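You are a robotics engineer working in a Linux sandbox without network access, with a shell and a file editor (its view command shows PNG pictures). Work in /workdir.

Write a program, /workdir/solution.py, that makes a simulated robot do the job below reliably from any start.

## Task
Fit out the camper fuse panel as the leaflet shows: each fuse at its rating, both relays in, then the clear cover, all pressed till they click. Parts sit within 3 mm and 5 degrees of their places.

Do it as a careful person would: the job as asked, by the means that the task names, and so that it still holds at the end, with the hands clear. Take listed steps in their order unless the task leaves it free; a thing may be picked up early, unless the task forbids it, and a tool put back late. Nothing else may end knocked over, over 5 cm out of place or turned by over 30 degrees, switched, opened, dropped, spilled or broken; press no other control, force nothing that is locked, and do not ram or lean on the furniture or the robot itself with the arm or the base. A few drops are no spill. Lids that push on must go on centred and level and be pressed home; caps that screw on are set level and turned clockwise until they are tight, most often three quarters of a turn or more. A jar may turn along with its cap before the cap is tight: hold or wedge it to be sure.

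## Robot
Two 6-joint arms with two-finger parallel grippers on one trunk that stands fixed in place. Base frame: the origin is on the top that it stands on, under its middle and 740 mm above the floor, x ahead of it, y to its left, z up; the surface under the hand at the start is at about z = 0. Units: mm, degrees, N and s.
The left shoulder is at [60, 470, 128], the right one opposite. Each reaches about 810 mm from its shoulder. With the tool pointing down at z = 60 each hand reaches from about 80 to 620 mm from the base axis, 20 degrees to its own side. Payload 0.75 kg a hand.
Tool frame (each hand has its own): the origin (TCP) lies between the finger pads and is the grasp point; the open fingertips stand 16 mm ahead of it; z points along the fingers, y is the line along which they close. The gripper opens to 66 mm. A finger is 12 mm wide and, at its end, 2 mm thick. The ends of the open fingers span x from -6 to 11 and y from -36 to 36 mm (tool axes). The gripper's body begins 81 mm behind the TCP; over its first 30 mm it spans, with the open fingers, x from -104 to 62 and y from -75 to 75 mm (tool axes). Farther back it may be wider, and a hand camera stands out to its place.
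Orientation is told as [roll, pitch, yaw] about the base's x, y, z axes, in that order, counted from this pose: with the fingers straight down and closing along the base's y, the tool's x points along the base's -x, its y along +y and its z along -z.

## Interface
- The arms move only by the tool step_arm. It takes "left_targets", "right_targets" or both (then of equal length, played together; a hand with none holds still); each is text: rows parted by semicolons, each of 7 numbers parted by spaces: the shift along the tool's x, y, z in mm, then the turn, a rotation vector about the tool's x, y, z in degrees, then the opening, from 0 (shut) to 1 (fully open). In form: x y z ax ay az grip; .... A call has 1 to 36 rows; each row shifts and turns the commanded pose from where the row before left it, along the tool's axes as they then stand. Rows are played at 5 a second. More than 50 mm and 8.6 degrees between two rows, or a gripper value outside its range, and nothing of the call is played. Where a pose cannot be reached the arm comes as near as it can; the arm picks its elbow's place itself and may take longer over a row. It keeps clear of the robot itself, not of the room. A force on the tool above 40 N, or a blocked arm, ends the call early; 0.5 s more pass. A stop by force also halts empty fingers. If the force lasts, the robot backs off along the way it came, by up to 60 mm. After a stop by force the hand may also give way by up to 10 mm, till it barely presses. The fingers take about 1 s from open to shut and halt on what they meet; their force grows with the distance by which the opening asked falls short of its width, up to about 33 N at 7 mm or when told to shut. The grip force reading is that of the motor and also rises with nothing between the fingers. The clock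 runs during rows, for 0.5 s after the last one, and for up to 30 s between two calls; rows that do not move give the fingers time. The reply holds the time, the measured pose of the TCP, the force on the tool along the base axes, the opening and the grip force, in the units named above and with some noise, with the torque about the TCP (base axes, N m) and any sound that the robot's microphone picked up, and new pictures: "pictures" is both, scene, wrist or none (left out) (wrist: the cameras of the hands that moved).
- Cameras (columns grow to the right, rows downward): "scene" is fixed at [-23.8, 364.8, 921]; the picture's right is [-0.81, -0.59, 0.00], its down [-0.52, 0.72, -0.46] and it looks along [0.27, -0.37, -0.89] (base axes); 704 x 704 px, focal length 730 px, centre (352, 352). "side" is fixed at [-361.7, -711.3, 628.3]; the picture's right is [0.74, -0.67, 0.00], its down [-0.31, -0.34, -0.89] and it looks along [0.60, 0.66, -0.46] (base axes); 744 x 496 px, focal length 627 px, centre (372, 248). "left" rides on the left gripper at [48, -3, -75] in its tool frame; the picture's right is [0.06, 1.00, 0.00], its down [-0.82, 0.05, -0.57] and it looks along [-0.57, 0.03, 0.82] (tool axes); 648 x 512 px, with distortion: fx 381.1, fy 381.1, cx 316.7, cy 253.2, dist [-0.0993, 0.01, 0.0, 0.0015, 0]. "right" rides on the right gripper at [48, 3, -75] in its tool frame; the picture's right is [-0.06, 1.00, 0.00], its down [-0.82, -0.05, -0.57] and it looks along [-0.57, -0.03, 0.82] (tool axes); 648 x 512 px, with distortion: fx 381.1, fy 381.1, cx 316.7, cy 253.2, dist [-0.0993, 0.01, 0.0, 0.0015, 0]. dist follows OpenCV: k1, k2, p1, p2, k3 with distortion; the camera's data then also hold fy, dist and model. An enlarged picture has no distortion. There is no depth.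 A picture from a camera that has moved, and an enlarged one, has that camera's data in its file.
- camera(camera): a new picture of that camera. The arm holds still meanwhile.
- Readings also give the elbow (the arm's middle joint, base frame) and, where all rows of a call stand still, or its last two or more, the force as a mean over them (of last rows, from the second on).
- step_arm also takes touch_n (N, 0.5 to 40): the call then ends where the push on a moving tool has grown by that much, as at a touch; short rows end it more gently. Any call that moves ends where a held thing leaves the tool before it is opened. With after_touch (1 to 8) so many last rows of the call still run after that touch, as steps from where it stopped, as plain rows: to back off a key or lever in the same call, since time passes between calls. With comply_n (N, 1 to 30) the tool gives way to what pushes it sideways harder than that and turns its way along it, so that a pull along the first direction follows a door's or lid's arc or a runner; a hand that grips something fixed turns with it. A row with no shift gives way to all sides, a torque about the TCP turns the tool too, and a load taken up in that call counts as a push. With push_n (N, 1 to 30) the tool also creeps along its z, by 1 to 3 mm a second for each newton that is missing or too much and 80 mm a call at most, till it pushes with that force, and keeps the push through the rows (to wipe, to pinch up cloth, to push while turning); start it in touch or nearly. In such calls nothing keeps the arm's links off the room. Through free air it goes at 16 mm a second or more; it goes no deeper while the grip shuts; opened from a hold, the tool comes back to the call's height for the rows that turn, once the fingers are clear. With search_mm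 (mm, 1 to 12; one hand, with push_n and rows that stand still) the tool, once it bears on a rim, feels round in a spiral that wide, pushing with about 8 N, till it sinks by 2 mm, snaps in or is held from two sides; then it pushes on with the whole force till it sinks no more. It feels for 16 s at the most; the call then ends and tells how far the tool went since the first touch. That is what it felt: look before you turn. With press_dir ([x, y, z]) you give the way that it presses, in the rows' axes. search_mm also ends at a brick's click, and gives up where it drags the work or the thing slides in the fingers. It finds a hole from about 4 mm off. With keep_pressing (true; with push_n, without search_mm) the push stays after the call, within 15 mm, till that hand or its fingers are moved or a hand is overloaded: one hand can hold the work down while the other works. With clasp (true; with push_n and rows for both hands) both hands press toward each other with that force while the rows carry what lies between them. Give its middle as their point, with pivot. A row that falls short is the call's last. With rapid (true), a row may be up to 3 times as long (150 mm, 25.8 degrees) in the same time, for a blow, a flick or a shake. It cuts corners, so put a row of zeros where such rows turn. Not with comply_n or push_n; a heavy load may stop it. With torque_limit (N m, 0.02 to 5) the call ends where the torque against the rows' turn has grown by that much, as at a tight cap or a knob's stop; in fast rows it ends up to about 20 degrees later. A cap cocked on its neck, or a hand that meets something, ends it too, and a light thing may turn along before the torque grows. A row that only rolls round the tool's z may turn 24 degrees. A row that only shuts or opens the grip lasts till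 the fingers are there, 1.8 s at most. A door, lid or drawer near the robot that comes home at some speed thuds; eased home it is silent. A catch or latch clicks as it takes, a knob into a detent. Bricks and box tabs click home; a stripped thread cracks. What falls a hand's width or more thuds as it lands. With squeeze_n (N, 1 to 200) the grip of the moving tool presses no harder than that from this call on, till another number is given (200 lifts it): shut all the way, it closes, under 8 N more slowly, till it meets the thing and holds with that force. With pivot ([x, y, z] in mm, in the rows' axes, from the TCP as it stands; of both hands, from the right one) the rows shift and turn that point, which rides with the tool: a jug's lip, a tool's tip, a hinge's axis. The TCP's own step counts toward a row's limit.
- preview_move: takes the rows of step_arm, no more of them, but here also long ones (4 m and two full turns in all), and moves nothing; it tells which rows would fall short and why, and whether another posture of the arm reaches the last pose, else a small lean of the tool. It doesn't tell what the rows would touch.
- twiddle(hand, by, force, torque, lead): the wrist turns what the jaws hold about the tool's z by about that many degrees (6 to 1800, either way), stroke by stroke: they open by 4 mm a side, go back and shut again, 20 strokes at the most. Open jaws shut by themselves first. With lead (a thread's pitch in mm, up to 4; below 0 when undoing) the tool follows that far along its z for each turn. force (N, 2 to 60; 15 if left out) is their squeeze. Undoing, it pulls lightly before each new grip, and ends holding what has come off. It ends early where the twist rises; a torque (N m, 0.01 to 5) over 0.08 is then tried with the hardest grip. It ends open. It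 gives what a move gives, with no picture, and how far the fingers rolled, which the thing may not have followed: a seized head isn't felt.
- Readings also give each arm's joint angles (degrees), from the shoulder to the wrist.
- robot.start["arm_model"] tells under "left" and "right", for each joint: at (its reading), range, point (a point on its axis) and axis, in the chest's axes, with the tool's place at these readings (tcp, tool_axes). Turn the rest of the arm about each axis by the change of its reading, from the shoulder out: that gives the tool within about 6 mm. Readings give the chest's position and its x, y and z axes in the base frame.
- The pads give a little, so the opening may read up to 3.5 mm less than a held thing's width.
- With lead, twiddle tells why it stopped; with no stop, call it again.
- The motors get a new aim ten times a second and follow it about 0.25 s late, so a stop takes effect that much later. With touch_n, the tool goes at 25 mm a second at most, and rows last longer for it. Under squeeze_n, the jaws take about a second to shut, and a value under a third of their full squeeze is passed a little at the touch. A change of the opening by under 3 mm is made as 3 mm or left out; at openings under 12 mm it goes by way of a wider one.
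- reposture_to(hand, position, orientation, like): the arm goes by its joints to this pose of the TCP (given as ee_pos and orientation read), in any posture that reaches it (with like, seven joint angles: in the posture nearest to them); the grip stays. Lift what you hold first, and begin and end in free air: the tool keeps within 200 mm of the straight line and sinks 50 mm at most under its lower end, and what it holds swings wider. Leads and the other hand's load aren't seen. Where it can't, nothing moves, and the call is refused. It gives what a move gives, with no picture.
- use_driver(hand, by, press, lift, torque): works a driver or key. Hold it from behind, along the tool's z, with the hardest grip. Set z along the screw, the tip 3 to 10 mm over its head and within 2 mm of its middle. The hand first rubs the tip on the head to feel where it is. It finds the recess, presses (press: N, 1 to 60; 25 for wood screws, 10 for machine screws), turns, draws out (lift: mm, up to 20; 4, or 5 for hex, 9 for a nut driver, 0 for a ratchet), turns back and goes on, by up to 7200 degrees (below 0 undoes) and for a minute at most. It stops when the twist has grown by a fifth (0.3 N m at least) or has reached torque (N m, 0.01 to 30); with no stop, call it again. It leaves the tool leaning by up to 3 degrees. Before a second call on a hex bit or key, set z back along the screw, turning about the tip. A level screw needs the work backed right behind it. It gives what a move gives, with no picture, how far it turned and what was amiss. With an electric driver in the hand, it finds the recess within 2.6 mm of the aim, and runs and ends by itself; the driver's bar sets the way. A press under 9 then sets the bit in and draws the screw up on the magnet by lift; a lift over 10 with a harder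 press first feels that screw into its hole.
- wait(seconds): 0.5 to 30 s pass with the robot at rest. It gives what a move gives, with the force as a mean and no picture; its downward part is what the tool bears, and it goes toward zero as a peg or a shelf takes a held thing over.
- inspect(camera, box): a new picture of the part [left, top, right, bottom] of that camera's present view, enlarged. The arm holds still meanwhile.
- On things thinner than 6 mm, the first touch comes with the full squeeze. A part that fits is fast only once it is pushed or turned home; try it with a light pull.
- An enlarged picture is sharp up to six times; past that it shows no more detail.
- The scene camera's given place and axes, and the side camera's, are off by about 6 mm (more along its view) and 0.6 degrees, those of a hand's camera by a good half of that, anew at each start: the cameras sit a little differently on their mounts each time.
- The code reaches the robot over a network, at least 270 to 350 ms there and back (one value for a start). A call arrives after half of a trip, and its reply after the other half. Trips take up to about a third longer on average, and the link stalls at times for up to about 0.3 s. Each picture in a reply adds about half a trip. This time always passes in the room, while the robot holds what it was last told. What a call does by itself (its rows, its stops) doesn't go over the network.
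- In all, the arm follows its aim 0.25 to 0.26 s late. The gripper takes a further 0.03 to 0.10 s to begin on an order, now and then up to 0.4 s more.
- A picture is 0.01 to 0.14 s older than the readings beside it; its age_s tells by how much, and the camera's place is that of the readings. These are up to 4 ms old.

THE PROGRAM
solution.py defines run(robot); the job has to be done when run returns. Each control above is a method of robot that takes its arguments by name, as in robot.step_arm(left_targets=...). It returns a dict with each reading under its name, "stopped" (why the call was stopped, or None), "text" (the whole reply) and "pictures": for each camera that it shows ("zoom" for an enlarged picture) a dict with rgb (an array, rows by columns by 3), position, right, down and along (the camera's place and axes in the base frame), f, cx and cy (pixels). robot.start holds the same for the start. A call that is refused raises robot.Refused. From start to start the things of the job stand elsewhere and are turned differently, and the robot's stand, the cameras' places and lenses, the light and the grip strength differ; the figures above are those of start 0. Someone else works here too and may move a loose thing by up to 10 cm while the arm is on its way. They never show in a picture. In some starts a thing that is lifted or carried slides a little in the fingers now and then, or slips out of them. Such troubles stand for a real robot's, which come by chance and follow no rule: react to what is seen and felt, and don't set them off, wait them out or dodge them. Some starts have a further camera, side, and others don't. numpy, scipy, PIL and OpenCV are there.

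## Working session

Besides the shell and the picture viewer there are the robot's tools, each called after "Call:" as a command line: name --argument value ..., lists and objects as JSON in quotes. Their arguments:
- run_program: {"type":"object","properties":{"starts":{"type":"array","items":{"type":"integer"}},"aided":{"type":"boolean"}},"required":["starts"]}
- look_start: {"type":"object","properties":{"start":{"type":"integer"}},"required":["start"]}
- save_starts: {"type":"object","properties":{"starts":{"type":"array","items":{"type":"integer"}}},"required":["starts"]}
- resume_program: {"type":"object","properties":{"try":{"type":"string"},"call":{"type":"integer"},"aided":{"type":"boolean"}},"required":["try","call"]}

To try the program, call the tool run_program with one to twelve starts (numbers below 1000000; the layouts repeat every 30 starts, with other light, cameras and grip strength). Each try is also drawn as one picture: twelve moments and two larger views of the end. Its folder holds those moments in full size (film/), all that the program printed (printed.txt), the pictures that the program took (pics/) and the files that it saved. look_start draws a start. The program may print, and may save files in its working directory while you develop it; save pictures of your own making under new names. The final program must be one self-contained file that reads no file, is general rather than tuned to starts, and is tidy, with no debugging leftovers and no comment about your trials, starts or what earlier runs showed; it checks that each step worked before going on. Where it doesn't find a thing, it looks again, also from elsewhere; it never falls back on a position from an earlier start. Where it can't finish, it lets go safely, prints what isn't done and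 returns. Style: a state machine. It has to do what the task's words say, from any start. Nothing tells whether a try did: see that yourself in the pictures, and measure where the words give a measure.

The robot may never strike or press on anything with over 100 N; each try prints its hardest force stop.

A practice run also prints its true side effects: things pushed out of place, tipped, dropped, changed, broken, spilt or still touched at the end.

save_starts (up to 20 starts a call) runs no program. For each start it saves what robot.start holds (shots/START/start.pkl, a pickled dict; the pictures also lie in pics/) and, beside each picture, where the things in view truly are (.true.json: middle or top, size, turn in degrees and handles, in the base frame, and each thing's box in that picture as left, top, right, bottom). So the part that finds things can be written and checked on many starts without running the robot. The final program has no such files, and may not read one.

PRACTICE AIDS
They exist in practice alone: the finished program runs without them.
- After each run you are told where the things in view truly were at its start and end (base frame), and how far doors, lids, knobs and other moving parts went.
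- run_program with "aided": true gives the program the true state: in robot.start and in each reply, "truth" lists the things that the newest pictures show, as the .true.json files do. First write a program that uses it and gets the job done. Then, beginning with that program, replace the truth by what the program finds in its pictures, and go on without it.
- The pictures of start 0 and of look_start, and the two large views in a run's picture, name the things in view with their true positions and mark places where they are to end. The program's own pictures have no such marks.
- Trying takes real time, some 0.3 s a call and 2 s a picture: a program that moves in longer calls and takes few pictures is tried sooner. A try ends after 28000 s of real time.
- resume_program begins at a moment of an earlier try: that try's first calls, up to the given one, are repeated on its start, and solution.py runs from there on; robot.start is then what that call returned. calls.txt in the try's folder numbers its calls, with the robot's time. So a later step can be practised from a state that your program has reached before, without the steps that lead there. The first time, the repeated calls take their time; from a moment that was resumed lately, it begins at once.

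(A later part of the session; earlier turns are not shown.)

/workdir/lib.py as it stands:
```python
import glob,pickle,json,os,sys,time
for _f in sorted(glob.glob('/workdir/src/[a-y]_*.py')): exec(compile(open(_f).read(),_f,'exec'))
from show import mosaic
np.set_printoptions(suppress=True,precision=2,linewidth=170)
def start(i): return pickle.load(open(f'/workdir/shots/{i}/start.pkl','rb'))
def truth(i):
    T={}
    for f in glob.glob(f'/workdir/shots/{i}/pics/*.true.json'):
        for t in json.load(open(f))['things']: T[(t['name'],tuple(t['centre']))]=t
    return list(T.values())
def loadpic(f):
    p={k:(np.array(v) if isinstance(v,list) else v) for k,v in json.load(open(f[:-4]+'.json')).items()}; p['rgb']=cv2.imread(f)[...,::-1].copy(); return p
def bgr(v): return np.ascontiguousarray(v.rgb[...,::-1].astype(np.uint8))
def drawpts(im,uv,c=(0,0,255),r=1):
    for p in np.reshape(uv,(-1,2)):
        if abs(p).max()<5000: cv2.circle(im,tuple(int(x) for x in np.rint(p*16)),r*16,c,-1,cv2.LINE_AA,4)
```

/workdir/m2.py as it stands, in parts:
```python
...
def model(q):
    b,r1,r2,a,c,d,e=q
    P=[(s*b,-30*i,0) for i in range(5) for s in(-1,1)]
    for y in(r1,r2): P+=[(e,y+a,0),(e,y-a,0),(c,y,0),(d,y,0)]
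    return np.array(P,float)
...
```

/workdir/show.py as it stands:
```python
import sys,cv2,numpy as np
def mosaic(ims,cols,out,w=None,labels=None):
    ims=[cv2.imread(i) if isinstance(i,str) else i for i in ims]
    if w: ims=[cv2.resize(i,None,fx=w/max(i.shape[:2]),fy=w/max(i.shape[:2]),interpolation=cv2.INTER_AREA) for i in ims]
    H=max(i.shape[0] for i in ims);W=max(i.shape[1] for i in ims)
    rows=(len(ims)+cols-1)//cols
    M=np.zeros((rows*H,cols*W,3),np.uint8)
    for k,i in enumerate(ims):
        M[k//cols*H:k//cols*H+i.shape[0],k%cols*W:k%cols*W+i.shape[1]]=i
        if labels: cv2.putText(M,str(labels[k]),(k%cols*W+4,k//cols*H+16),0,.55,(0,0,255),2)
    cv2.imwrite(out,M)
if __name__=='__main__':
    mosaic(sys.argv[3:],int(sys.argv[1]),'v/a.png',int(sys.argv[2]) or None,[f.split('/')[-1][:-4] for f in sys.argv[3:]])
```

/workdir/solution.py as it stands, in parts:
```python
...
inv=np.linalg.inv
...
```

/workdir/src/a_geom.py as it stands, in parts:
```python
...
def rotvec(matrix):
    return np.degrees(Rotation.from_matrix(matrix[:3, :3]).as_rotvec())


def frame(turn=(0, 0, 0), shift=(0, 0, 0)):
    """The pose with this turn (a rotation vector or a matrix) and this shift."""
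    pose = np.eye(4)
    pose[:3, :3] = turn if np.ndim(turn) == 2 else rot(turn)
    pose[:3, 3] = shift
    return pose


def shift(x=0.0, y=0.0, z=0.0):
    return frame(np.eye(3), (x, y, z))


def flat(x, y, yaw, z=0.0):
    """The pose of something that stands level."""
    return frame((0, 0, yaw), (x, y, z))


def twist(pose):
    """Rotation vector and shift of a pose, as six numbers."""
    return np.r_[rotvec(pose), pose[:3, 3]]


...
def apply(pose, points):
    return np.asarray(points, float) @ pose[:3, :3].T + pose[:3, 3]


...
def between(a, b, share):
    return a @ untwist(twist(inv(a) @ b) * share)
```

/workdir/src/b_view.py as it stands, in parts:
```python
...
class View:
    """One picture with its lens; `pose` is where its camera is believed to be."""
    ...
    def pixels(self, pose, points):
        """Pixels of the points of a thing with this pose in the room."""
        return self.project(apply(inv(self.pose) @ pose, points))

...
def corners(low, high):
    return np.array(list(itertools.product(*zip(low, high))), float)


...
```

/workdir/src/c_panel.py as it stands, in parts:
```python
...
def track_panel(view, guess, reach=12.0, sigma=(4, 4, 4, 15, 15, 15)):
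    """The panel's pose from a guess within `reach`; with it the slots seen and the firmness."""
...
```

View /workdir/v/a.png

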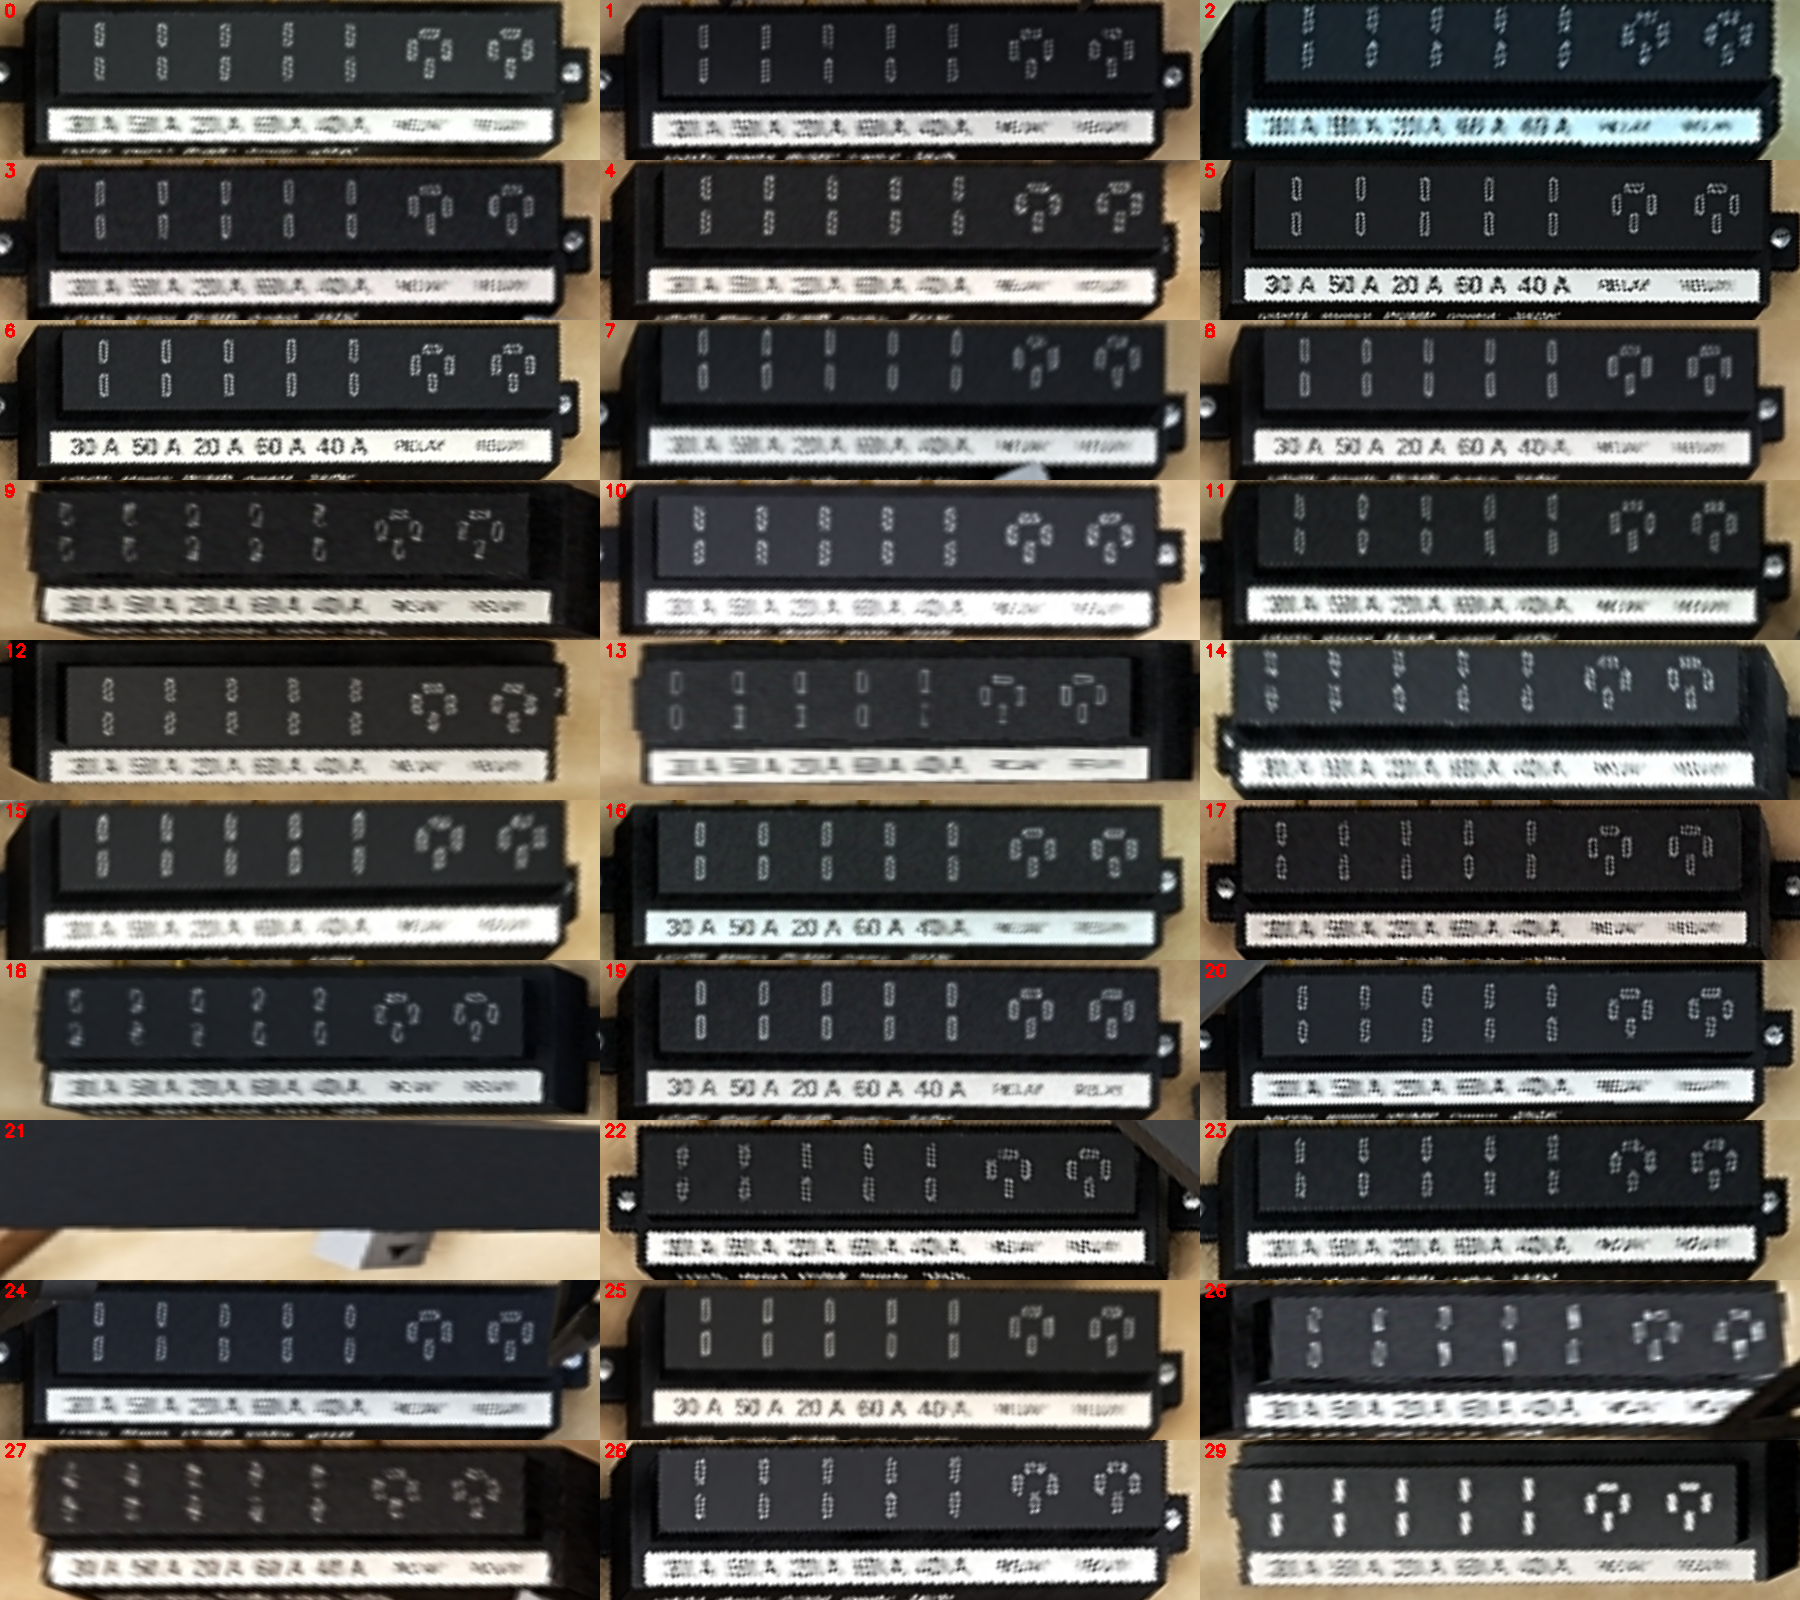

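```bash
cd /workdir; cat >> lib.py <<'EOF'
PAN={0:(350,-50),1:(400,-100),2:(350,-50),3:(350,-100),4:(350,-100),5:(350,-150),6:(350,-100),7:(400,-100),8:(400,-150),9:(400,-100),10:(350,0),11:(400,-50),12:(400,-50),13:(400,-50),14:(400,-50),15:(350,-50),16:(400,-50),17:(400,0),18:(400,-100),19:(350,-50),20:(400,0),21:(400,-50),22:(400,-50),23:(400,-150),24:(400,-100),25:(400,-50),26:(400,0),27:(400,0),28:(400,-100),29:(400,-50)}
EOF
cat > t2.py <<'EOF'
from lib import *
for i in range(30):
    T={t['name'].split()[0]:t for t in truth(i)}; o=f'{i:2d} '
    for k,c in enumerate(('green','red','yellow','blue','orange')):
        f=np.array(T[c]['centre']); f[2]=38; y=T[c]['yaw']; s=np.array([PAN[i][0],PAN[i][1]+FUSE_Y[k],46.]); o+=f' | {c[0]} '
        for sy,nm in((470,'L'),(-470,'R')):
            S=np.array([60,sy,128.]); need=None
            for th in range(0,60,3):
                ok=True
                for p,yy in((f,y),(s,-90)):
                    d=-np.sign(sy)*np.array([np.cos(np.radians(yy)),np.sin(np.radians(yy)),0])
                    w=p+200*(np.sin(np.radians(th))*d+np.cos(np.radians(th))*np.array([0,0,1]))
                    ok&=norm(w+[0,0,25]-S)<590
                if ok: need=th;break
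            o+=f'{nm}{need if need is not None else "--":>2} '
    L=T['leaflet'];n=np.array([np.sin(np.radians(L['yaw'])),-np.cos(np.radians(L['yaw']))])
    d=[(np.array([PAN[i][0],PAN[i][1]+y])-L['centre'][:2])@n-96.5 for y in(105,-105)]
    print(o,np.round(d))
EOF
python3 t2.py
```

```text
 0  | g L 0 R 9  | r L 0 R 0  | y L 0 R 0  | b L 6 R12  | o L15 R 0  [126.  76.]
 1  | g L 3 R 6  | r L12 R 0  | y L21 R18  | b L30 R30  | o L39 R 0  [74. 85.]
 2  | g L 0 R 9  | r L 0 R 0  | y L 0 R42  | b L 6 R57  | o L15 R18  [138. 149.]
 3  | g L 0 R 0  | r L 3 R 0  | y L12 R30  | b L21 R45  | o L30 R 9  [109. 156.]
 4  | g L 0 R 0  | r L 3 R 0  | y L12 R 9  | b L21 R18  | o L30 R 0  [55. 47.]
 5  | g L 9 R 0  | r L15 R 0  | y L24 R15  | b L33 R27  | o L45 R 0  [121. 172.]
 6  | g L 0 R 0  | r L 3 R 0  | y L12 R 3  | b L21 R15  | o L30 R 0  [137. 173.]
 7  | g L 3 R 6  | r L12 R 0  | y L21 R15  | b L30 R27  | o L39 R 0  [81. 99.]
 8  | g L18 R 0  | r L24 R 0  | y L36 R 3  | b L45 R15  | o L57 R 0  [ 94. 127.]
 9  | g L 3 R 6  | r L12 R 0  | y L21 R 6  | b L30 R18  | o L39 R 0  [113. 142.]
10  | g L 0 R24  | r L 0 R15  | y L 0 R45  | b L 0 R--  | o L 0 R21  [167. 175.]
11  | g L 0 R18  | r L 0 R12  | y L 6 R 3  | b L15 R15  | o L24 R 0  [78. 85.]
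12  | g L 0 R18  | r L 0 R12  | y L 6 R30  | b L15 R45  | o L24 R 9  [128. 117.]
13  | g L 0 R18  | r L 0 R12  | y L 6 R45  | b L15 R--  | o L24 R21  [102.  69.]
14  | g L 0 R18  | r L 0 R12  | y L 6 R24  | b L15 R36  | o L24 R 3  [117.  91.]
15  | g L 0 R 9  | r L 0 R 0  | y L 0 R33  | b L 6 R45  | o L15 R12  [50. 72.]
16  | g L 0 R18  | r L 0 R12  | y L 6 R33  | b L15 R45  | o L24 R 9  [114. 121.]
17  | g L 0 R33  | r L 0 R24  | y L 0 R--  | b L 0 R--  | o L 9 R30  [118.  71.]
18  | g L 3 R 6  | r L12 R 0  | y L21 R39  | b L30 R51  | o L39 R15  [142. 189.]
19  | g L 0 R 9  | r L 0 R 0  | y L 0 R30  | b L 6 R42  | o L15 R 9  [ 88. 102.]
20  | g L 0 R33  | r L 0 R24  | y L 0 R15  | b L 0 R24  | o L 9 R 0  [80. 65.]
21  | g L 0 R18  | r L 0 R12  | y L 6 R39  | b L15 R51  | o L24 R15  [135. 160.]
22  | g L 0 R18  | r L 0 R12  | y L 6 R27  | b L15 R39  | o L24 R 3  [86. 53.]
23  | g L18 R 0  | r L24 R 0  | y L36 R15  | b L45 R27  | o L57 R 0  [124. 124.]
24  | g L 3 R 6  | r L12 R 0  | y L21 R39  | b L30 R54  | o L39 R15  [172. 176.]
25  | g L 0 R18  | r L 0 R12  | y L 6 R36  | b L15 R48  | o L24 R12  [56. 56.]
26  | g L 0 R33  | r L 0 R24  | y L 0 R15  | b L 0 R27  | o L 9 R 0  [131. 102.]
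27  | g L 0 R33  | r L 0 R24  | y L 0 R15  | b L 0 R24  | o L 9 R 0  [117. 132.]
28  | g L 3 R 6  | r L12 R 0  | y L21 R 9  | b L30 R21  | o L39 R 0  [85. 52.]
29  | g L 0 R18  | r L 0 R12  | y L 6 R36  | b L15 R51  | o L24 R12  [137. 133.]
```

```bash
cd /workdir; cat > src/h_kin.py <<'EOF'

# ---------------------------------------------------------------------------
# The arm's geometry
# ---------------------------------------------------------------------------
def turn_y(angle):
    c, s = np.cos(np.radians(angle)), np.sin(np.radians(angle))
    return np.array([[c, 0, s], [0, 1, 0], [-s, 0, c]])


def turn_z(angle):
    c, s = np.cos(np.radians(angle)), np.sin(np.radians(angle))
    return np.array([[c, -s, 0], [s, c, 0], [0, 0, 1]])


class Linkage:
    """Six joints: waist, shoulder, elbow, and a wrist whose three axes meet."""

    def __init__(self, model, chest):
        moving = [i for i, (low, high) in enumerate(model["range"]) if high > low]
        self.moving = moving
        self.limits = np.array(model["range"])[moving]
        points = np.array(model["point"])[moving] + chest
        self.sense = np.sign(model["axis"][0][2])
        self.shoulder = points[1]
        self.upper, self.fore = norm(points[2] - points[1]), norm(points[4] - points[2])
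        self.hand = norm(model["tcp"] + np.array(chest) - points[4])
        rise = np.degrees(np.arccos((points[2] - points[1])[2] / self.upper))
        waist = np.radians(self.sense * model["at"][0])
        ahead = (points[2] - points[1])[:2] @ [np.cos(waist), np.sin(waist)]
        self.crook = np.copysign(rise, ahead) - model["at"][1]

    def chain(self, q):
        """The tool's pose, and each joint's place and axis."""
        waist = turn_z(self.sense * q[0])
        fore = waist @ turn_y(q[1] + q[2])
        rolled = fore @ turn_z(self.sense * q[3])
        tool = rolled @ turn_y(q[4]) @ turn_z(self.sense * q[5])
        elbow = self.shoulder + (waist @ turn_y(q[1] + self.crook))[:, 2] * self.upper
        wrist = elbow + fore[:, 2] * self.fore
        places = np.array([self.shoulder, self.shoulder, elbow, wrist, wrist, wrist])
        axes = np.array([self.sense * waist[:, 2], waist[:, 1], waist[:, 1],
                         self.sense * fore[:, 2], rolled[:, 1], self.sense * tool[:, 2]])
        return frame(tool, wrist + tool[:, 2] * self.hand), places, axes

    def pose(self, q):
        return self.chain(q)[0]

    def joints(self, pose, margin=0.0, longest=598.0):
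        """The joint angles for a tool pose, elbow up; None where it is out of reach."""
        x, y, z = pose[:3, 3] - pose[:3, 2] * self.hand - self.shoulder
        span = np.sqrt(x * x + y * y + z * z)
        if not 150 < span < longest:
            return None
        waist = np.degrees(np.arctan2(y, x))
        lean = np.degrees(np.arctan2(np.hypot(x, y), z))
        a, b = self.upper, self.fore
        upper = lean - np.degrees(np.arccos((a * a + span * span - b * b) / (2 * a * span)))
        fore = lean + np.degrees(np.arccos((b * b + span * span - a * a) / (2 * b * span)))
        rest = (turn_z(waist) @ turn_y(fore)).T @ pose[:3, :3]
        roll, pitch, spin = np.degrees([np.arctan2(rest[1, 2], rest[0, 2]),
                                        np.arccos(np.clip(rest[2, 2], -1, 1)),
                                        np.arctan2(rest[2, 1], -rest[2, 0])])
        q = np.array([self.sense * waist, upper - self.crook, fore - upper + self.crook,
                      self.sense * roll, pitch, self.sense * spin])
        within = (q > self.limits[:, 0] + margin).all() and (q < self.limits[:, 1] - margin).all()
        return q if within else None


def read_pose(reply, side):
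    turn = Rotation.from_euler("xyz", reply[side + "_orientation"], degrees=True).as_matrix()
    return frame(turn @ TOOL_DOWN, reply[side + "_ee_pos"])


def tool_pose(point, yaw, tilt=0.0):
    """The tool pointing down at this yaw; a tilt above 0 lowers the hand camera's side."""
    return frame(turn_z(yaw) @ TOOL_DOWN @ turn_y(-tilt), point)

EOF
cat > dev.py <<'EOF'
import pickle
np.set_printoptions(suppress=True,precision=2,linewidth=170)
class Dev:
    def __init__(s,robot,model=None,cmd=None):
        s.r=robot; s.last=robot.start; s.log=[('start',robot.start,None)]
        s.K={h:Linkage((model or robot.start['arm_model'])[h],[0,0,128]) for h in('left','right')}
        s.cmd=cmd or {h:read_pose(s.last,h) for h in s.K}; s.g={h:s.last[h+'_grip_width']/66 for h in s.K}
    def rec(s,tag,r):
        s.log.append((tag,r,{h:c.copy() for h,c in s.cmd.items()})); return r
    def play(s,h,poses,hold=0,tag='',quiet=False,**k):
        rows=[];P=s.cmd[h]
        for Q in poses: rows.append(np.r_[twist(inv(P)@Q)[[3,4,5,0,1,2]],min(1,s.g[h])]);P=Q
        rows+=[np.r_[np.zeros(6),min(1,s.g[h])]]*hold
        while rows:
            now,rows=rows[:36],rows[36:]
            kk=dict(k)
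            if rows: kk.pop('pictures',None)
            r=s.r.step_arm(**{h+'_targets':';'.join(' '.join(f'{x:.3f}' for x in w) for w in now)},**kk)
        s.cmd[h]=P.copy(); s.last=r; s.rec(tag,r); M=read_pose(r,h)
        extra=[l for l in r['text'].split('\n') if not l.startswith(('t:','left','right','chest','pict'))]
        if not quiet: print(tag,h,'t',r['t'],'p',M[:3,3],'err',M[:3,3]-P[:3,3],rotvec(M@inv(P)),'F',r[h+'_force'],'w',r[h+'_grip_width'],r[h+'_grasp_force'],r['stopped'] or '',extra or '')
        return r
    def go(s,h,B,g=None,step=30,ang=7,**k):
        if g is not None: s.g[h]=g
        A=s.cmd[h]; w=twist(inv(A)@B); n=max(1,int(np.ceil(max(norm(w[3:])/step,norm(w[:3])/ang))))
        return s.play(h,[between(A,B,i/n) for i in range(1,n+1)],**k)
    def goj(s,h,B,g=None,**k):
        if g is not None: s.g[h]=g
        K=s.K[h];a=K.joints(s.cmd[h]);b=K.joints(B);A=s.cmd[h]
        n=int(max(abs(b-a).max()/6,norm(B[:3,3]-A[:3,3])/30))+1
        while True:
            P=[K.pose(a+(b-a)*i/n) for i in range(n+1)]
            if max(norm(rotvec(inv(x)@y)) for x,y in zip(P,P[1:]))<8: break
            n+=2
        return s.play(h,P[1:],**k)
    def grip(s,h,g,hold=2,**k):
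        s.g[h]=g; return s.play(h,[],hold=hold,**k)
    def zoom(s,cam,box,tag=''):
        r=s.r.inspect(camera=cam,box=[int(b) for b in box]); r['_meas']={k:v for k,v in s.last.items() if k not in('pictures',)}; return s.rec(tag,r)
    def save(s,f='log.pkl'): pickle.dump(s.log,open(f,'wb'))
PAN={0:(350,-50),1:(400,-100),2:(350,-50),3:(350,-100),4:(350,-100),5:(350,-150),6:(350,-100),7:(400,-100),8:(400,-150),9:(400,-100),10:(350,0),11:(400,-50),12:(400,-50),13:(400,-50),14:(400,-50),15:(350,-50),16:(400,-50),17:(400,0),18:(400,-100),19:(350,-50),20:(400,0),21:(400,-50),22:(400,-50),23:(400,-150),24:(400,-100),25:(400,-50),26:(400,0),27:(400,0),28:(400,-100),29:(400,-50)}
def startno():
    import os; return int(os.getcwd().split('start')[-1].split('_')[0])
EOF
cat > e.py <<'EOF'
def run(robot):
    d=Dev(robot); n=startno(); px,py=PAN[n%30]; rng=np.random.default_rng(1)
    park={'left':tool_pose([250,380,280],-20),'right':tool_pose([250,-400,280],20)}
    CAM=frame([-26.85,-28.5,90.2],[48,3,-74.3])
    for h,o in(('right','left'),('left','right')):
        d.goj(o,park[o],quiet=True)
        cnt=0
        while cnt<22:
            P=tool_pose([rng.uniform(130,px-10),py+rng.uniform(-260,330),rng.uniform(110,260)],rng.uniform(-180,180))
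            P=frame(rot(rng.uniform(-35,35,3)*[1,1,0])@P[:3,:3],P[:3,3])
            q=d.K[h].joints(P,8,590)
            if q is None or q[4]<25 or abs(q[3])>80: continue
            X=apply(inv(P@CAM),[[px-10,py+y,25] for y in(-70,0,70)]); uv=X[:,:2]/X[:,2:]*381+[317,253]
            if X[:,2].min()<50 or X[:,2].max()>330 or (uv<10).any() or (uv[:,0]>640).any() or (uv[:,1]>170).any(): continue
            a=d.K[h].joints(d.cmd[h]); ok=True
            for t in np.linspace(.1,1,12):
                C=apply(d.K[h].pose(a+(q-a)*t),np.vstack([corners((-104,-75,-140),(62,75,-81)),[[0,0,16]]]))
                ok&=C[:,2].min()>85 and (C[:,0]-.5*np.minimum(C[:,2],265)).max()<px+40 and norm(C[:,:2],axis=1).min()>90
            if not ok: continue
            d.goj(h,P,hold=2,pictures='wrist',tag='cal',quiet=True); cnt+=1
    d.goj('left',park['left'])
    for yaw in(0,90):
        d.goj('right',tool_pose([250,-150,200],yaw),hold=2,pictures='wrist',tag='geo')
        for c in('scene','side'):
            if c in robot.start['pictures']:
                v=View(robot.start['pictures'][c]); uv=v.pixels(np.eye(4),[250,-150,290]); r=v.focal[0]*160/norm(v.pose[:3,3]-[250,-150,290])
                d.zoom(c,np.clip(np.r_[uv-r,uv+r],0,np.r_[v.size,v.size]),'geo')
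    for g in(.7,.45,.15,0):
        d.grip('right',g,pictures='wrist',tag='fing')
    d.save()
EOF
cat > mk.sh <<'EOF'
cat src/[a-y]_*.py dev.py ${1:-e.py} > solution.py
EOF
sh mk.sh; python3 - <<'EOF'
from lib import *
s=start(5)
for h in('left','right'):
    K=Linkage(s['arm_model'][h],[0,0,128]);print(K.upper,K.fore,K.hand,K.crook,K.joints(read_pose(s,h)),s[h+'_joint angles'],twist(inv(K.pose(K.joints(read_pose(s,h))))@read_pose(s,h)))
print(tool_pose([0,0,0],0,30)@[48,0,-75,1])
EOF
```

```text
305.91925405243785 300.01468297401715 199.72288301544216 11.220456597541794 [ 52.84  24.18  50.05  -0.03 106.63  52.73] [52.8, 24.2, 0.0, 50.0, 0.0, 106.6, 52.7] [ 0. -0.  0.  0.  0. -0.]
305.85892172699494 299.97428223099394 199.70846251473674 11.226818324801924 [32.7   0.91 90.22 -0.12 89.42 32.6 ] [32.7, 0.9, 0.0, 90.2, -0.1, 89.4, 32.6] [-0. -0. -0. -0.  0. -0.]
[-79.07   0.    40.95   1.  ]
```

Call:
run_program --starts '[15,27,10]' --aided true

```text
start 15: the program ran to its end; ended at 256 s after 63 calls; force stops 0; side effects: none; picture: runs/006_start15/film.png
truly, at the start (base frame, mm): blue blade fuse middle [199.0, 241.0, 24.0], turned -93.0 degrees; yellow blade fuse middle [196.0, 202.0, 24.0], turned -93.0 degrees; orange blade fuse middle [192.0, 122.0, 24.0], turned -93.0 degrees; green blade fuse middle [190.0, 82.0, 24.0], turned -93.0 degrees; red blade fuse middle [188.0, 42.0, 24.0], turned -93.0 degrees; cube relay middle [155.0, -101.0, 14.0], turned 162.0 degrees; cube relay middle [276.0, 9.0, 14.0], turned -93.0 degrees; clear fuse cover middle [319.0, -329.0, 20.0], turned 3.0 degrees; leaflet middle [506.0, -26.0, 133.0], turned -84.0 degrees; relay holder middle [225.0, -125.0, 10.0], turned -90.0 degrees; purple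 blade fuse middle [194.0, 162.0, 24.0], turned -93.0 degrees; fuse holder middle [193.0, 142.0, 10.0], turned -93.0 degrees
truly, at the end (base frame, mm): blue blade fuse middle [199.0, 241.0, 24.0], turned -93.0 degrees; yellow blade fuse middle [196.0, 202.0, 24.0], turned -93.0 degrees; orange blade fuse middle [192.0, 122.0, 24.0], turned -93.0 degrees; green blade fuse middle [190.0, 82.0, 24.0], turned -93.0 degrees; red blade fuse middle [188.0, 42.0, 24.0], turned -93.0 degrees; cube relay middle [155.0, -101.0, 14.0], turned 162.0 degrees; cube relay middle [276.0, 9.0, 14.0], turned -93.0 degrees; clear fuse cover middle [319.0, -329.0, 20.0], turned 3.0 degrees; relay holder middle [225.0, -125.0, 10.0], turned -90.0 degrees; leaflet middle [506.0, -26.0, 133.0], turned -84.0 degrees; purple blade fuse middle [194.0, 162.0, 24.0], turned -93.0 degrees; fuse holder middle [193.0, 142.0, 10.0], turned -93.0 degrees
 left t 238.9 p [256.1 377.6 279.5] err [ 6.1 -2.4 -0.5] [-0.14 -0.38 -0.6 ] F [5.6, -4.0, 4.5] w 65.9 0.1  
geo right t 242.1 p [ 249.3 -152.2  200.9] err [-0.7 -2.2  0.9] [ 0.3 -0.3  0. ] F [-4.7, -8.3, -3.1] w 65.9 0.1  
geo right t 247.7 p [ 249.6 -151.3  201.4] err [-0.4 -1.3  1.4] [ 0.4 -0.5 -0.3] F [-1.2, -2.2, -0.3] w 65.9 0.1  
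fing right t 250.4 p [ 249.4 -150.8  201.4] err [-0.6 -0.8  1.4] [ 0.5 -0.5 -0.2] F [0.6, 0.5, 1.0] w 46.1 0.0  
fing right t 252.2 p [ 248.8 -151.8  201.8] err [-1.2 -1.8  1.8] [ 0.2 -0.3 -0.2] F [-3.9, -7.0, -3.4] w 30.1 0.0  
fing right t 253.8 p [ 248.8 -151.3  202. ] err [-1.2 -1.3  2. ] [ 0.3 -0.3 -0.3] F [-1.7, -1.6, 0.1] w 9.9 0.1  
fing right t 255.7 p [ 249.3 -151.4  202. ] err [-0.7 -1.4  2. ] [ 0.3 -0.5 -0.2] F [-1.6, -2.6, -0.3] w 0.0 25.1

start 27: the program ran to its end; ended at 282 s after 67 calls; force stops 0; side effects: none; picture: runs/006_start27/film.png
truly, at the start (base frame, mm): blue blade fuse middle [149.0, 174.0, 24.0], turned -87.0 degrees; yellow blade fuse middle [151.0, 134.0, 24.0], turned -87.0 degrees; orange blade fuse middle [155.0, 54.0, 24.0], turned -87.0 degrees; green blade fuse middle [157.0, 14.0, 24.0], turned -87.0 degrees; red blade fuse middle [158.0, -26.0, 24.0], turned -87.0 degrees; cube relay middle [284.0, 53.0, 14.0], turned 78.0 degrees; cube relay middle [332.0, -128.0, 14.0], turned -121.0 degrees; clear fuse cover middle [408.0, -285.0, 20.0], turned 141.0 degrees; relay holder middle [275.0, -75.0, 10.0], turned -90.0 degrees; purple blade fuse middle [153.0, 94.0, 24.0], turned -87.0 degrees; fuse holder middle [154.0, 74.0, 10.0], turned -87.0 degrees; leaflet middle [618.0, 47.0, 133.0], turned -86.0 degrees
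truly, at the end (base frame, mm): blue blade fuse middle [149.0, 174.0, 24.0], turned -87.0 degrees; yellow blade fuse middle [151.0, 134.0, 24.0], turned -87.0 degrees; orange blade fuse middle [155.0, 54.0, 24.0], turned -87.0 degrees; green blade fuse middle [157.0, 14.0, 24.0], turned -87.0 degrees; red blade fuse middle [158.0, -26.0, 24.0], turned -87.0 degrees; cube relay middle [284.0, 53.0, 14.0], turned 78.0 degrees; cube relay middle [332.0, -128.0, 14.0], turned -121.0 degrees; clear fuse cover middle [408.0, -285.0, 20.0], turned 141.0 degrees; relay holder middle [275.0, -75.0, 10.0], turned -90.0 degrees; fuse holder middle [154.0, 74.0, 10.0], turned -87.0 degrees; purple blade fuse middle [153.0, 94.0, 24.0], turned -87.0 degrees; leaflet middle [618.0, 47.0, 133.0], turned -86.0 degrees
 left t 265.1 p [253.2 379.1 278.5] err [ 3.2 -0.9 -1.5] [-0.57 -0.11 -0.6 ] F [5.9, -3.5, 3.7] w 65.9 0.0  
geo right t 268.3 p [ 248.8 -154.2  203.9] err [-1.2 -4.2  3.9] [ 0.1 -0.3  0. ] F [-4.1, -8.7, -3.8] w 65.9 0.2  
geo right t 274.0 p [ 248.5 -151.6  203.6] err [-1.5 -1.6  3.6] [ 0.4 -0.5 -0.2] F [-4.3, -6.6, -4.0] w 65.9 0.0  
fing right t 276.6 p [ 248.6 -151.5  203.9] err [-1.4 -1.5  3.9] [ 0.4 -0.4 -0.2] F [-3.8, -7.0, -4.5] w 46.1 0.1  
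fing right t 278.2 p [ 248.6 -151.4  204.1] err [-1.4 -1.4  4.1] [ 0.4 -0.4 -0.2] F [-3.9, -5.9, -3.9] w 30.1 0.1  
fing right t 279.9 p [ 248.5 -151.2  204.4] err [-1.5 -1.2  4.4] [ 0.3 -0.4 -0.2] F [-4.0, -6.8, -2.9] w 9.9 0.0  
fing right t 281.4 p [ 248.6 -151.1  204.5] err [-1.4 -1.1  4.5] [ 0.3 -0.4 -0.2] F [-3.0, -4.8, -0.8] w 0.0 26.1

start 10: the program crashed; ended at 2 s after 1 calls; force stops 0; side effects: none; picture: runs/006_start10/film.png
truly, at the start (base frame, mm): blue blade fuse middle [275.0, 264.0, 24.0], turned -104.0 degrees; yellow blade fuse middle [265.0, 225.0, 24.0], turned -104.0 degrees; orange blade fuse middle [246.0, 148.0, 24.0], turned -104.0 degrees; green blade fuse middle [236.0, 109.0, 24.0], turned -104.0 degrees; red blade fuse middle [226.0, 70.0, 24.0], turned -104.0 degrees; cube relay middle [149.0, -54.0, 14.0], turned -39.0 degrees; cube relay middle [245.0, -200.0, 14.0], turned 53.0 degrees; clear fuse cover middle [306.0, -320.0, 20.0], turned 0.0 degrees; relay holder middle [225.0, -75.0, 10.0], turned -90.0 degrees; purple blade fuse middle [256.0, 187.0, 24.0], turned -104.0 degrees; fuse holder middle [251.0, 167.0, 10.0], turned -104.0 degrees; leaflet middle [614.0, 108.0, 133.0], turned -88.0 degrees
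truly, at the end (base frame, mm): blue blade fuse middle [275.0, 264.0, 24.0], turned -104.0 degrees; yellow blade fuse middle [265.0, 225.0, 24.0], turned -104.0 degrees; orange blade fuse middle [246.0, 148.0, 24.0], turned -104.0 degrees; green blade fuse middle [236.0, 109.0, 24.0], turned -104.0 degrees; red blade fuse middle [226.0, 70.0, 24.0], turned -104.0 degrees; cube relay middle [149.0, -54.0, 14.0], turned -39.0 degrees; cube relay middle [245.0, -200.0, 14.0], turned 53.0 degrees; clear fuse cover middle [306.0, -320.0, 20.0], turned 0.0 degrees; relay holder middle [225.0, -75.0, 10.0], turned -90.0 degrees; purple blade fuse middle [256.0, 187.0, 24.0], turned -104.0 degrees; fuse holder middle [251.0, 167.0, 10.0], turned -104.0 degrees; leaflet middle [614.0, 108.0, 133.0], turned -88.0 degrees
Traceback (most recent call last):
  File "solution.py", line 440, in run
    C=apply(d.K[h].pose(a+(q-a)*t),np.vstack([corners((-104,-75,-140),(62,75,-81)),[[0,0,16]]]))
                           ~^~
TypeError: unsupported operand type(s) for -: 'float' and 'NoneType'
```

```bash
cd /workdir; cat > t3.py <<'EOF'
from lib import *
L=pickle.load(open('runs/006_start27/log.pkl','rb'))
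ims=[]
for t,r,c in L:
    if t in('geo','fing'):
        for k,p in r['pictures'].items():
            v=View(p);im=bgr(v)
            if k=='zoom': im=(255*(im/255)**.6).astype(np.uint8)
            if k=='zoom' or t=='fing': ims.append(im)
mosaic(ims,4,'v/a.png',480)
D={}
for n in(15,27):
    L=pickle.load(open(f'runs/006_start{n}/log.pkl','rb'));W=flat(*PAN[n],0)
    for t,r,c in L:
        if t!='cal':continue
        (h,p),=r['pictures'].items(); v=View(p); best=None
        for dx,dy in((0,0),(0,20),(0,-20),(20,0),(-20,0)):
            x=track_panel(v,W@shift(dx,dy),18,(8,8,8,30,30,30))
            if x and (best is None or len(x[1])>len(best[1])): best=x
            if best and len(best[1])>=15: break
        if not best: print(n,h,'fail');continue
        Ct=W@inv(best[0])@v.told; M=read_pose(r,h); Mt=Ct@inv(v.told)@M
        q=np.array(r[h+'_joint angles'])[[0,1,3,4,5,6]]
        D.setdefault((n,h),[]).append((M,v.told,Ct,len(best[1]),best[2],r[h+'_force'],r[h+'_moment'],c[h]))
        if n==15: print(n,h,len(best[1]),q,'dp',Mt[:3,3]-M[:3,3],'dr',rotvec(Mt@inv(M)),'tool',rotvec(inv(M)@Mt))
pickle.dump(D,open('v/cal.pkl','wb'))
EOF
python3 t3.py
```

```text
15 right 12 [ 69.7  28.4  69.  -21.9  84.  -95.5] dp [-7.67 -7.01 -6.99] dr [ 1.99  4.61 -0.68] tool [ 0.7  -4.98  0.65]
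15 right fail
15 right 15 [ 68.5  13.5  90.8 -23.7  77.4  72.9] dp [-4.04 -3.79 -5.79] dr [ 1.85  4.62 -1.24] tool [-1.5   4.78  1.11]
15 right 14 [ 59.7  -3.4 113.6 -11.4  52.6 -93.5] dp [-8.22 -5.77 -4.2 ] dr [ 2.73  3.43 -1.71] tool [ 0.81 -3.53  3.01]
15 right 8 [  70.6   -0.2  118.3  -37.7   26.  -103.1] dp [ 1.48 21.07 -6.04] dr [ 1.45  3.52 -2.44] tool [ 0.3  -1.58  4.22]
15 right 10 [ 81.3  23.5  59.8 -22.9 110.5  97.1] dp [ 2.98 -6.3  -0.63] dr [1.32 6.81 0.82] tool [ 0.56  6.55 -2.36]
15 right 13 [  65.8    7.6   85.1  -15.8   72.5 -151.2] dp [-5.45 -6.49 -3.65] dr [ 1.97  4.2  -0.34] tool [ 3.87 -2.09  1.53]
15 right 16 [ 60.9  30.8  53.7 -10.3 104.   52.5] dp [-3.07  0.48 -3.24] dr [2.81 4.07 0.33] tool [-3.29  3.58 -0.98]
15 right 12 [ 79.5  31.   51.1 -27.1  95.8  67.6] dp [-5.03 -1.39 -5.94] dr [0.95 3.97 0.84] tool [-1.86  3.69 -0.57]
15 right 18 [ 64.4  -3.2 105.1 -19.4  68.5  59.5] dp [-4.14 -2.33 -3.1 ] dr [ 2.2   4.43 -1.07] tool [-2.42  4.02  1.9 ]
15 right 18 [ 46.9 -26.4 125.    7.6  56.7  52.2] dp [-0.31  0.61  4.29] dr [ 3.63  2.99 -1.07] tool [-2.86  2.64  2.85]
15 right fail
15 right 14 [ 56.  -16.8 118.9  -7.6  63.1 -99.5] dp [-11.11  -3.94  -3.66] dr [ 3.23  3.38 -1.04] tool [ 1.44 -3.96  2.27]
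15 right 9 [  54.3   13.5   71.1    1.3   87.5 -119.3] dp [-5.56 -3.12  1.77] dr [3.44 4.08 0.28] tool [ 2.96 -4.42  0.45]
15 right 18 [33.3  0.4 94.7 20.8 80.3 35.9] dp [1.51 2.79 7.82] dr [ 4.55  1.61 -0.92] tool [-4.52  1.73  0.86]
15 right 18 [  76.2  -10.   104.5  -30.5   65.4 -111.5] dp [-5.42 -9.53 -7.03] dr [ 1.15  4.94 -0.39] tool [ 1.65 -4.34  2.08]
15 right 14 [ 68.6 -15.9 131.8 -32.5  35.6 -61.3] dp [-5.42 -8.99 -6.85] dr [ 1.77  3.78 -2.11] tool [-1.06 -2.32  3.92]
15 right 13 [  62.1   -6.6  104.2  -17.6   69.7 -127.6] dp [-8.16 -7.7  -5.18] dr [ 2.51  4.27 -0.68] tool [ 2.99 -3.57  1.81]
15 right 18 [49.8  9.2 82.2  2.  80.2 32.3] dp [-4.31  1.98  1.8 ] dr [ 3.72  2.59 -0.31] tool [-4.26  1.3   0.92]
15 right 16 [  39.1   -7.9  109.6    9.6   72.  -120.4] dp [-6.4  -1.12  2.64] dr [ 4.37  2.72 -1.22] tool [ 3.08 -3.96  1.67]
15 right fail
15 right 2 [ 68.4  13.3  93.7 -20.4  72.4  76.1] dp [ 0.68 -6.42  0.34] dr [ 2.3   8.   -1.23] tool [-1.67  8.16  1.14]
15 left 16 [ 63.8  39.1  52.   -3.3  75.1 -95.5] dp [ 1.45 -0.16 -6.26] dr [ 3.56 -3.14 -1.75] tool [2.06 3.63 2.84]
15 left 12 [ 69.5   3.  101.7 -10.8  62.9 -72.7] dp [ 4.31  1.8  -4.34] dr [ 3.07 -3.29 -2.65] tool [0.35 3.62 3.74]
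15 left 17 [  59.    12.    71.7   -9.9   86.2 -126.4] dp [ 5.69  4.06 -2.18] dr [ 3.68 -2.33 -1.18] tool [3.47 1.92 2.15]
15 left 18 [  60.5   16.8   82.5    3.6   54.1 -126.2] dp [ 0.37  0.69 -8.04] dr [ 3.62 -2.91 -2.47] tool [3.14 1.2  4.05]
15 left fail
15 left fail
15 left 12 [  54.6   -7.5  106.3    0.2   64.6 -119.5] dp [ 3.37  5.11 -5.14] dr [ 3.93 -2.47 -2.46] tool [3.24 2.09 3.57]
15 left 9 [ 71.8  22.6  80.8 -20.8  62.  -66.9] dp [ 2.56 -1.7  -3.  ] dr [ 3.18 -3.71 -2.21] tool [-0.15  3.79  3.8 ]
15 left 2 [49.5 26.  77.6 23.4 67.8 39. ] dp [ 3.49  1.55 -9.73] dr [-17.28  -1.58  -3.25] tool [16.41 -0.61  6.48]
15 left 18 [69.7 23.9 64.9 -4.2 72.8 66.3] dp [ 6.57  1.08 -4.72] dr [ 2.99 -3.18 -1.74] tool [-2.72 -2.33  3.04]
15 left 18 [ 86.2  36.6  50.7 -28.1  78.5  67.7] dp [ 4.78 -2.22  1.94] dr [ 2.08 -3.85 -1.01] tool [-2.28 -2.81  2.66]
15 left fail
15 left 18 [  66.9   -7.6  114.   -30.6   40.1 -119.8] dp [ 2.28  0.17 -3.85] dr [ 3.17 -3.85 -2.14] tool [1.9  1.6  4.83]
15 left 15 [ 73.1  13.9  86.1 -19.3  70.2  98.9] dp [ 7.72  2.57 -0.13] dr [ 2.76 -3.48 -2.21] tool [-0.5  -3.67  3.31]
15 left 17 [ 64.6  34.8  48.1  -8.3  76.3 -84.6] dp [ 2.76 -1.36 -4.47] dr [ 3.57 -3.   -1.06] tool [1.35 3.67 2.74]
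15 left 18 [66.2 27.  53.7  0.1 91.  67.7] dp [ 7.65  3.15 -4.35] dr [ 3.   -2.75 -1.27] tool [-2.84 -2.63  1.79]
15 left 13 [ 77.4  20.3  73.4 -25.3  82.   79.9] dp [8.64 1.03 2.89] dr [ 2.51 -3.16 -1.54] tool [-1.62 -3.19  2.42]
15 left 17 [66.3 40.8 39.8 -6.8 97.5 87.5] dp [ 5.95  3.43 -2.81] dr [ 2.98 -2.88 -1.05] tool [-1.52 -3.76  1.35]
15 left fail
15 left 12 [  69.    30.3   62.    -3.8   65.3 -134.4] dp [ 0.42  0.08 -6.97] dr [ 3.26 -3.72 -1.8 ] tool [3.63 1.43 3.54]
15 left 18 [  56.4   12.1   83.4    1.3   58.3 -129. ] dp [ 1.61  1.19 -6.83] dr [ 3.94 -2.67 -2.19] tool [3.32 1.19 3.87]
15 left 16 [ 79.7  16.3  87.8 -36.3  48.4 -72.9] dp [ 1.77 -4.68 -0.18] dr [ 2.57 -3.74 -1.85] tool [0.35 2.4  4.26]
27 right fail
27 right fail
27 right fail
27 right fail
27 right fail
27 right fail
```

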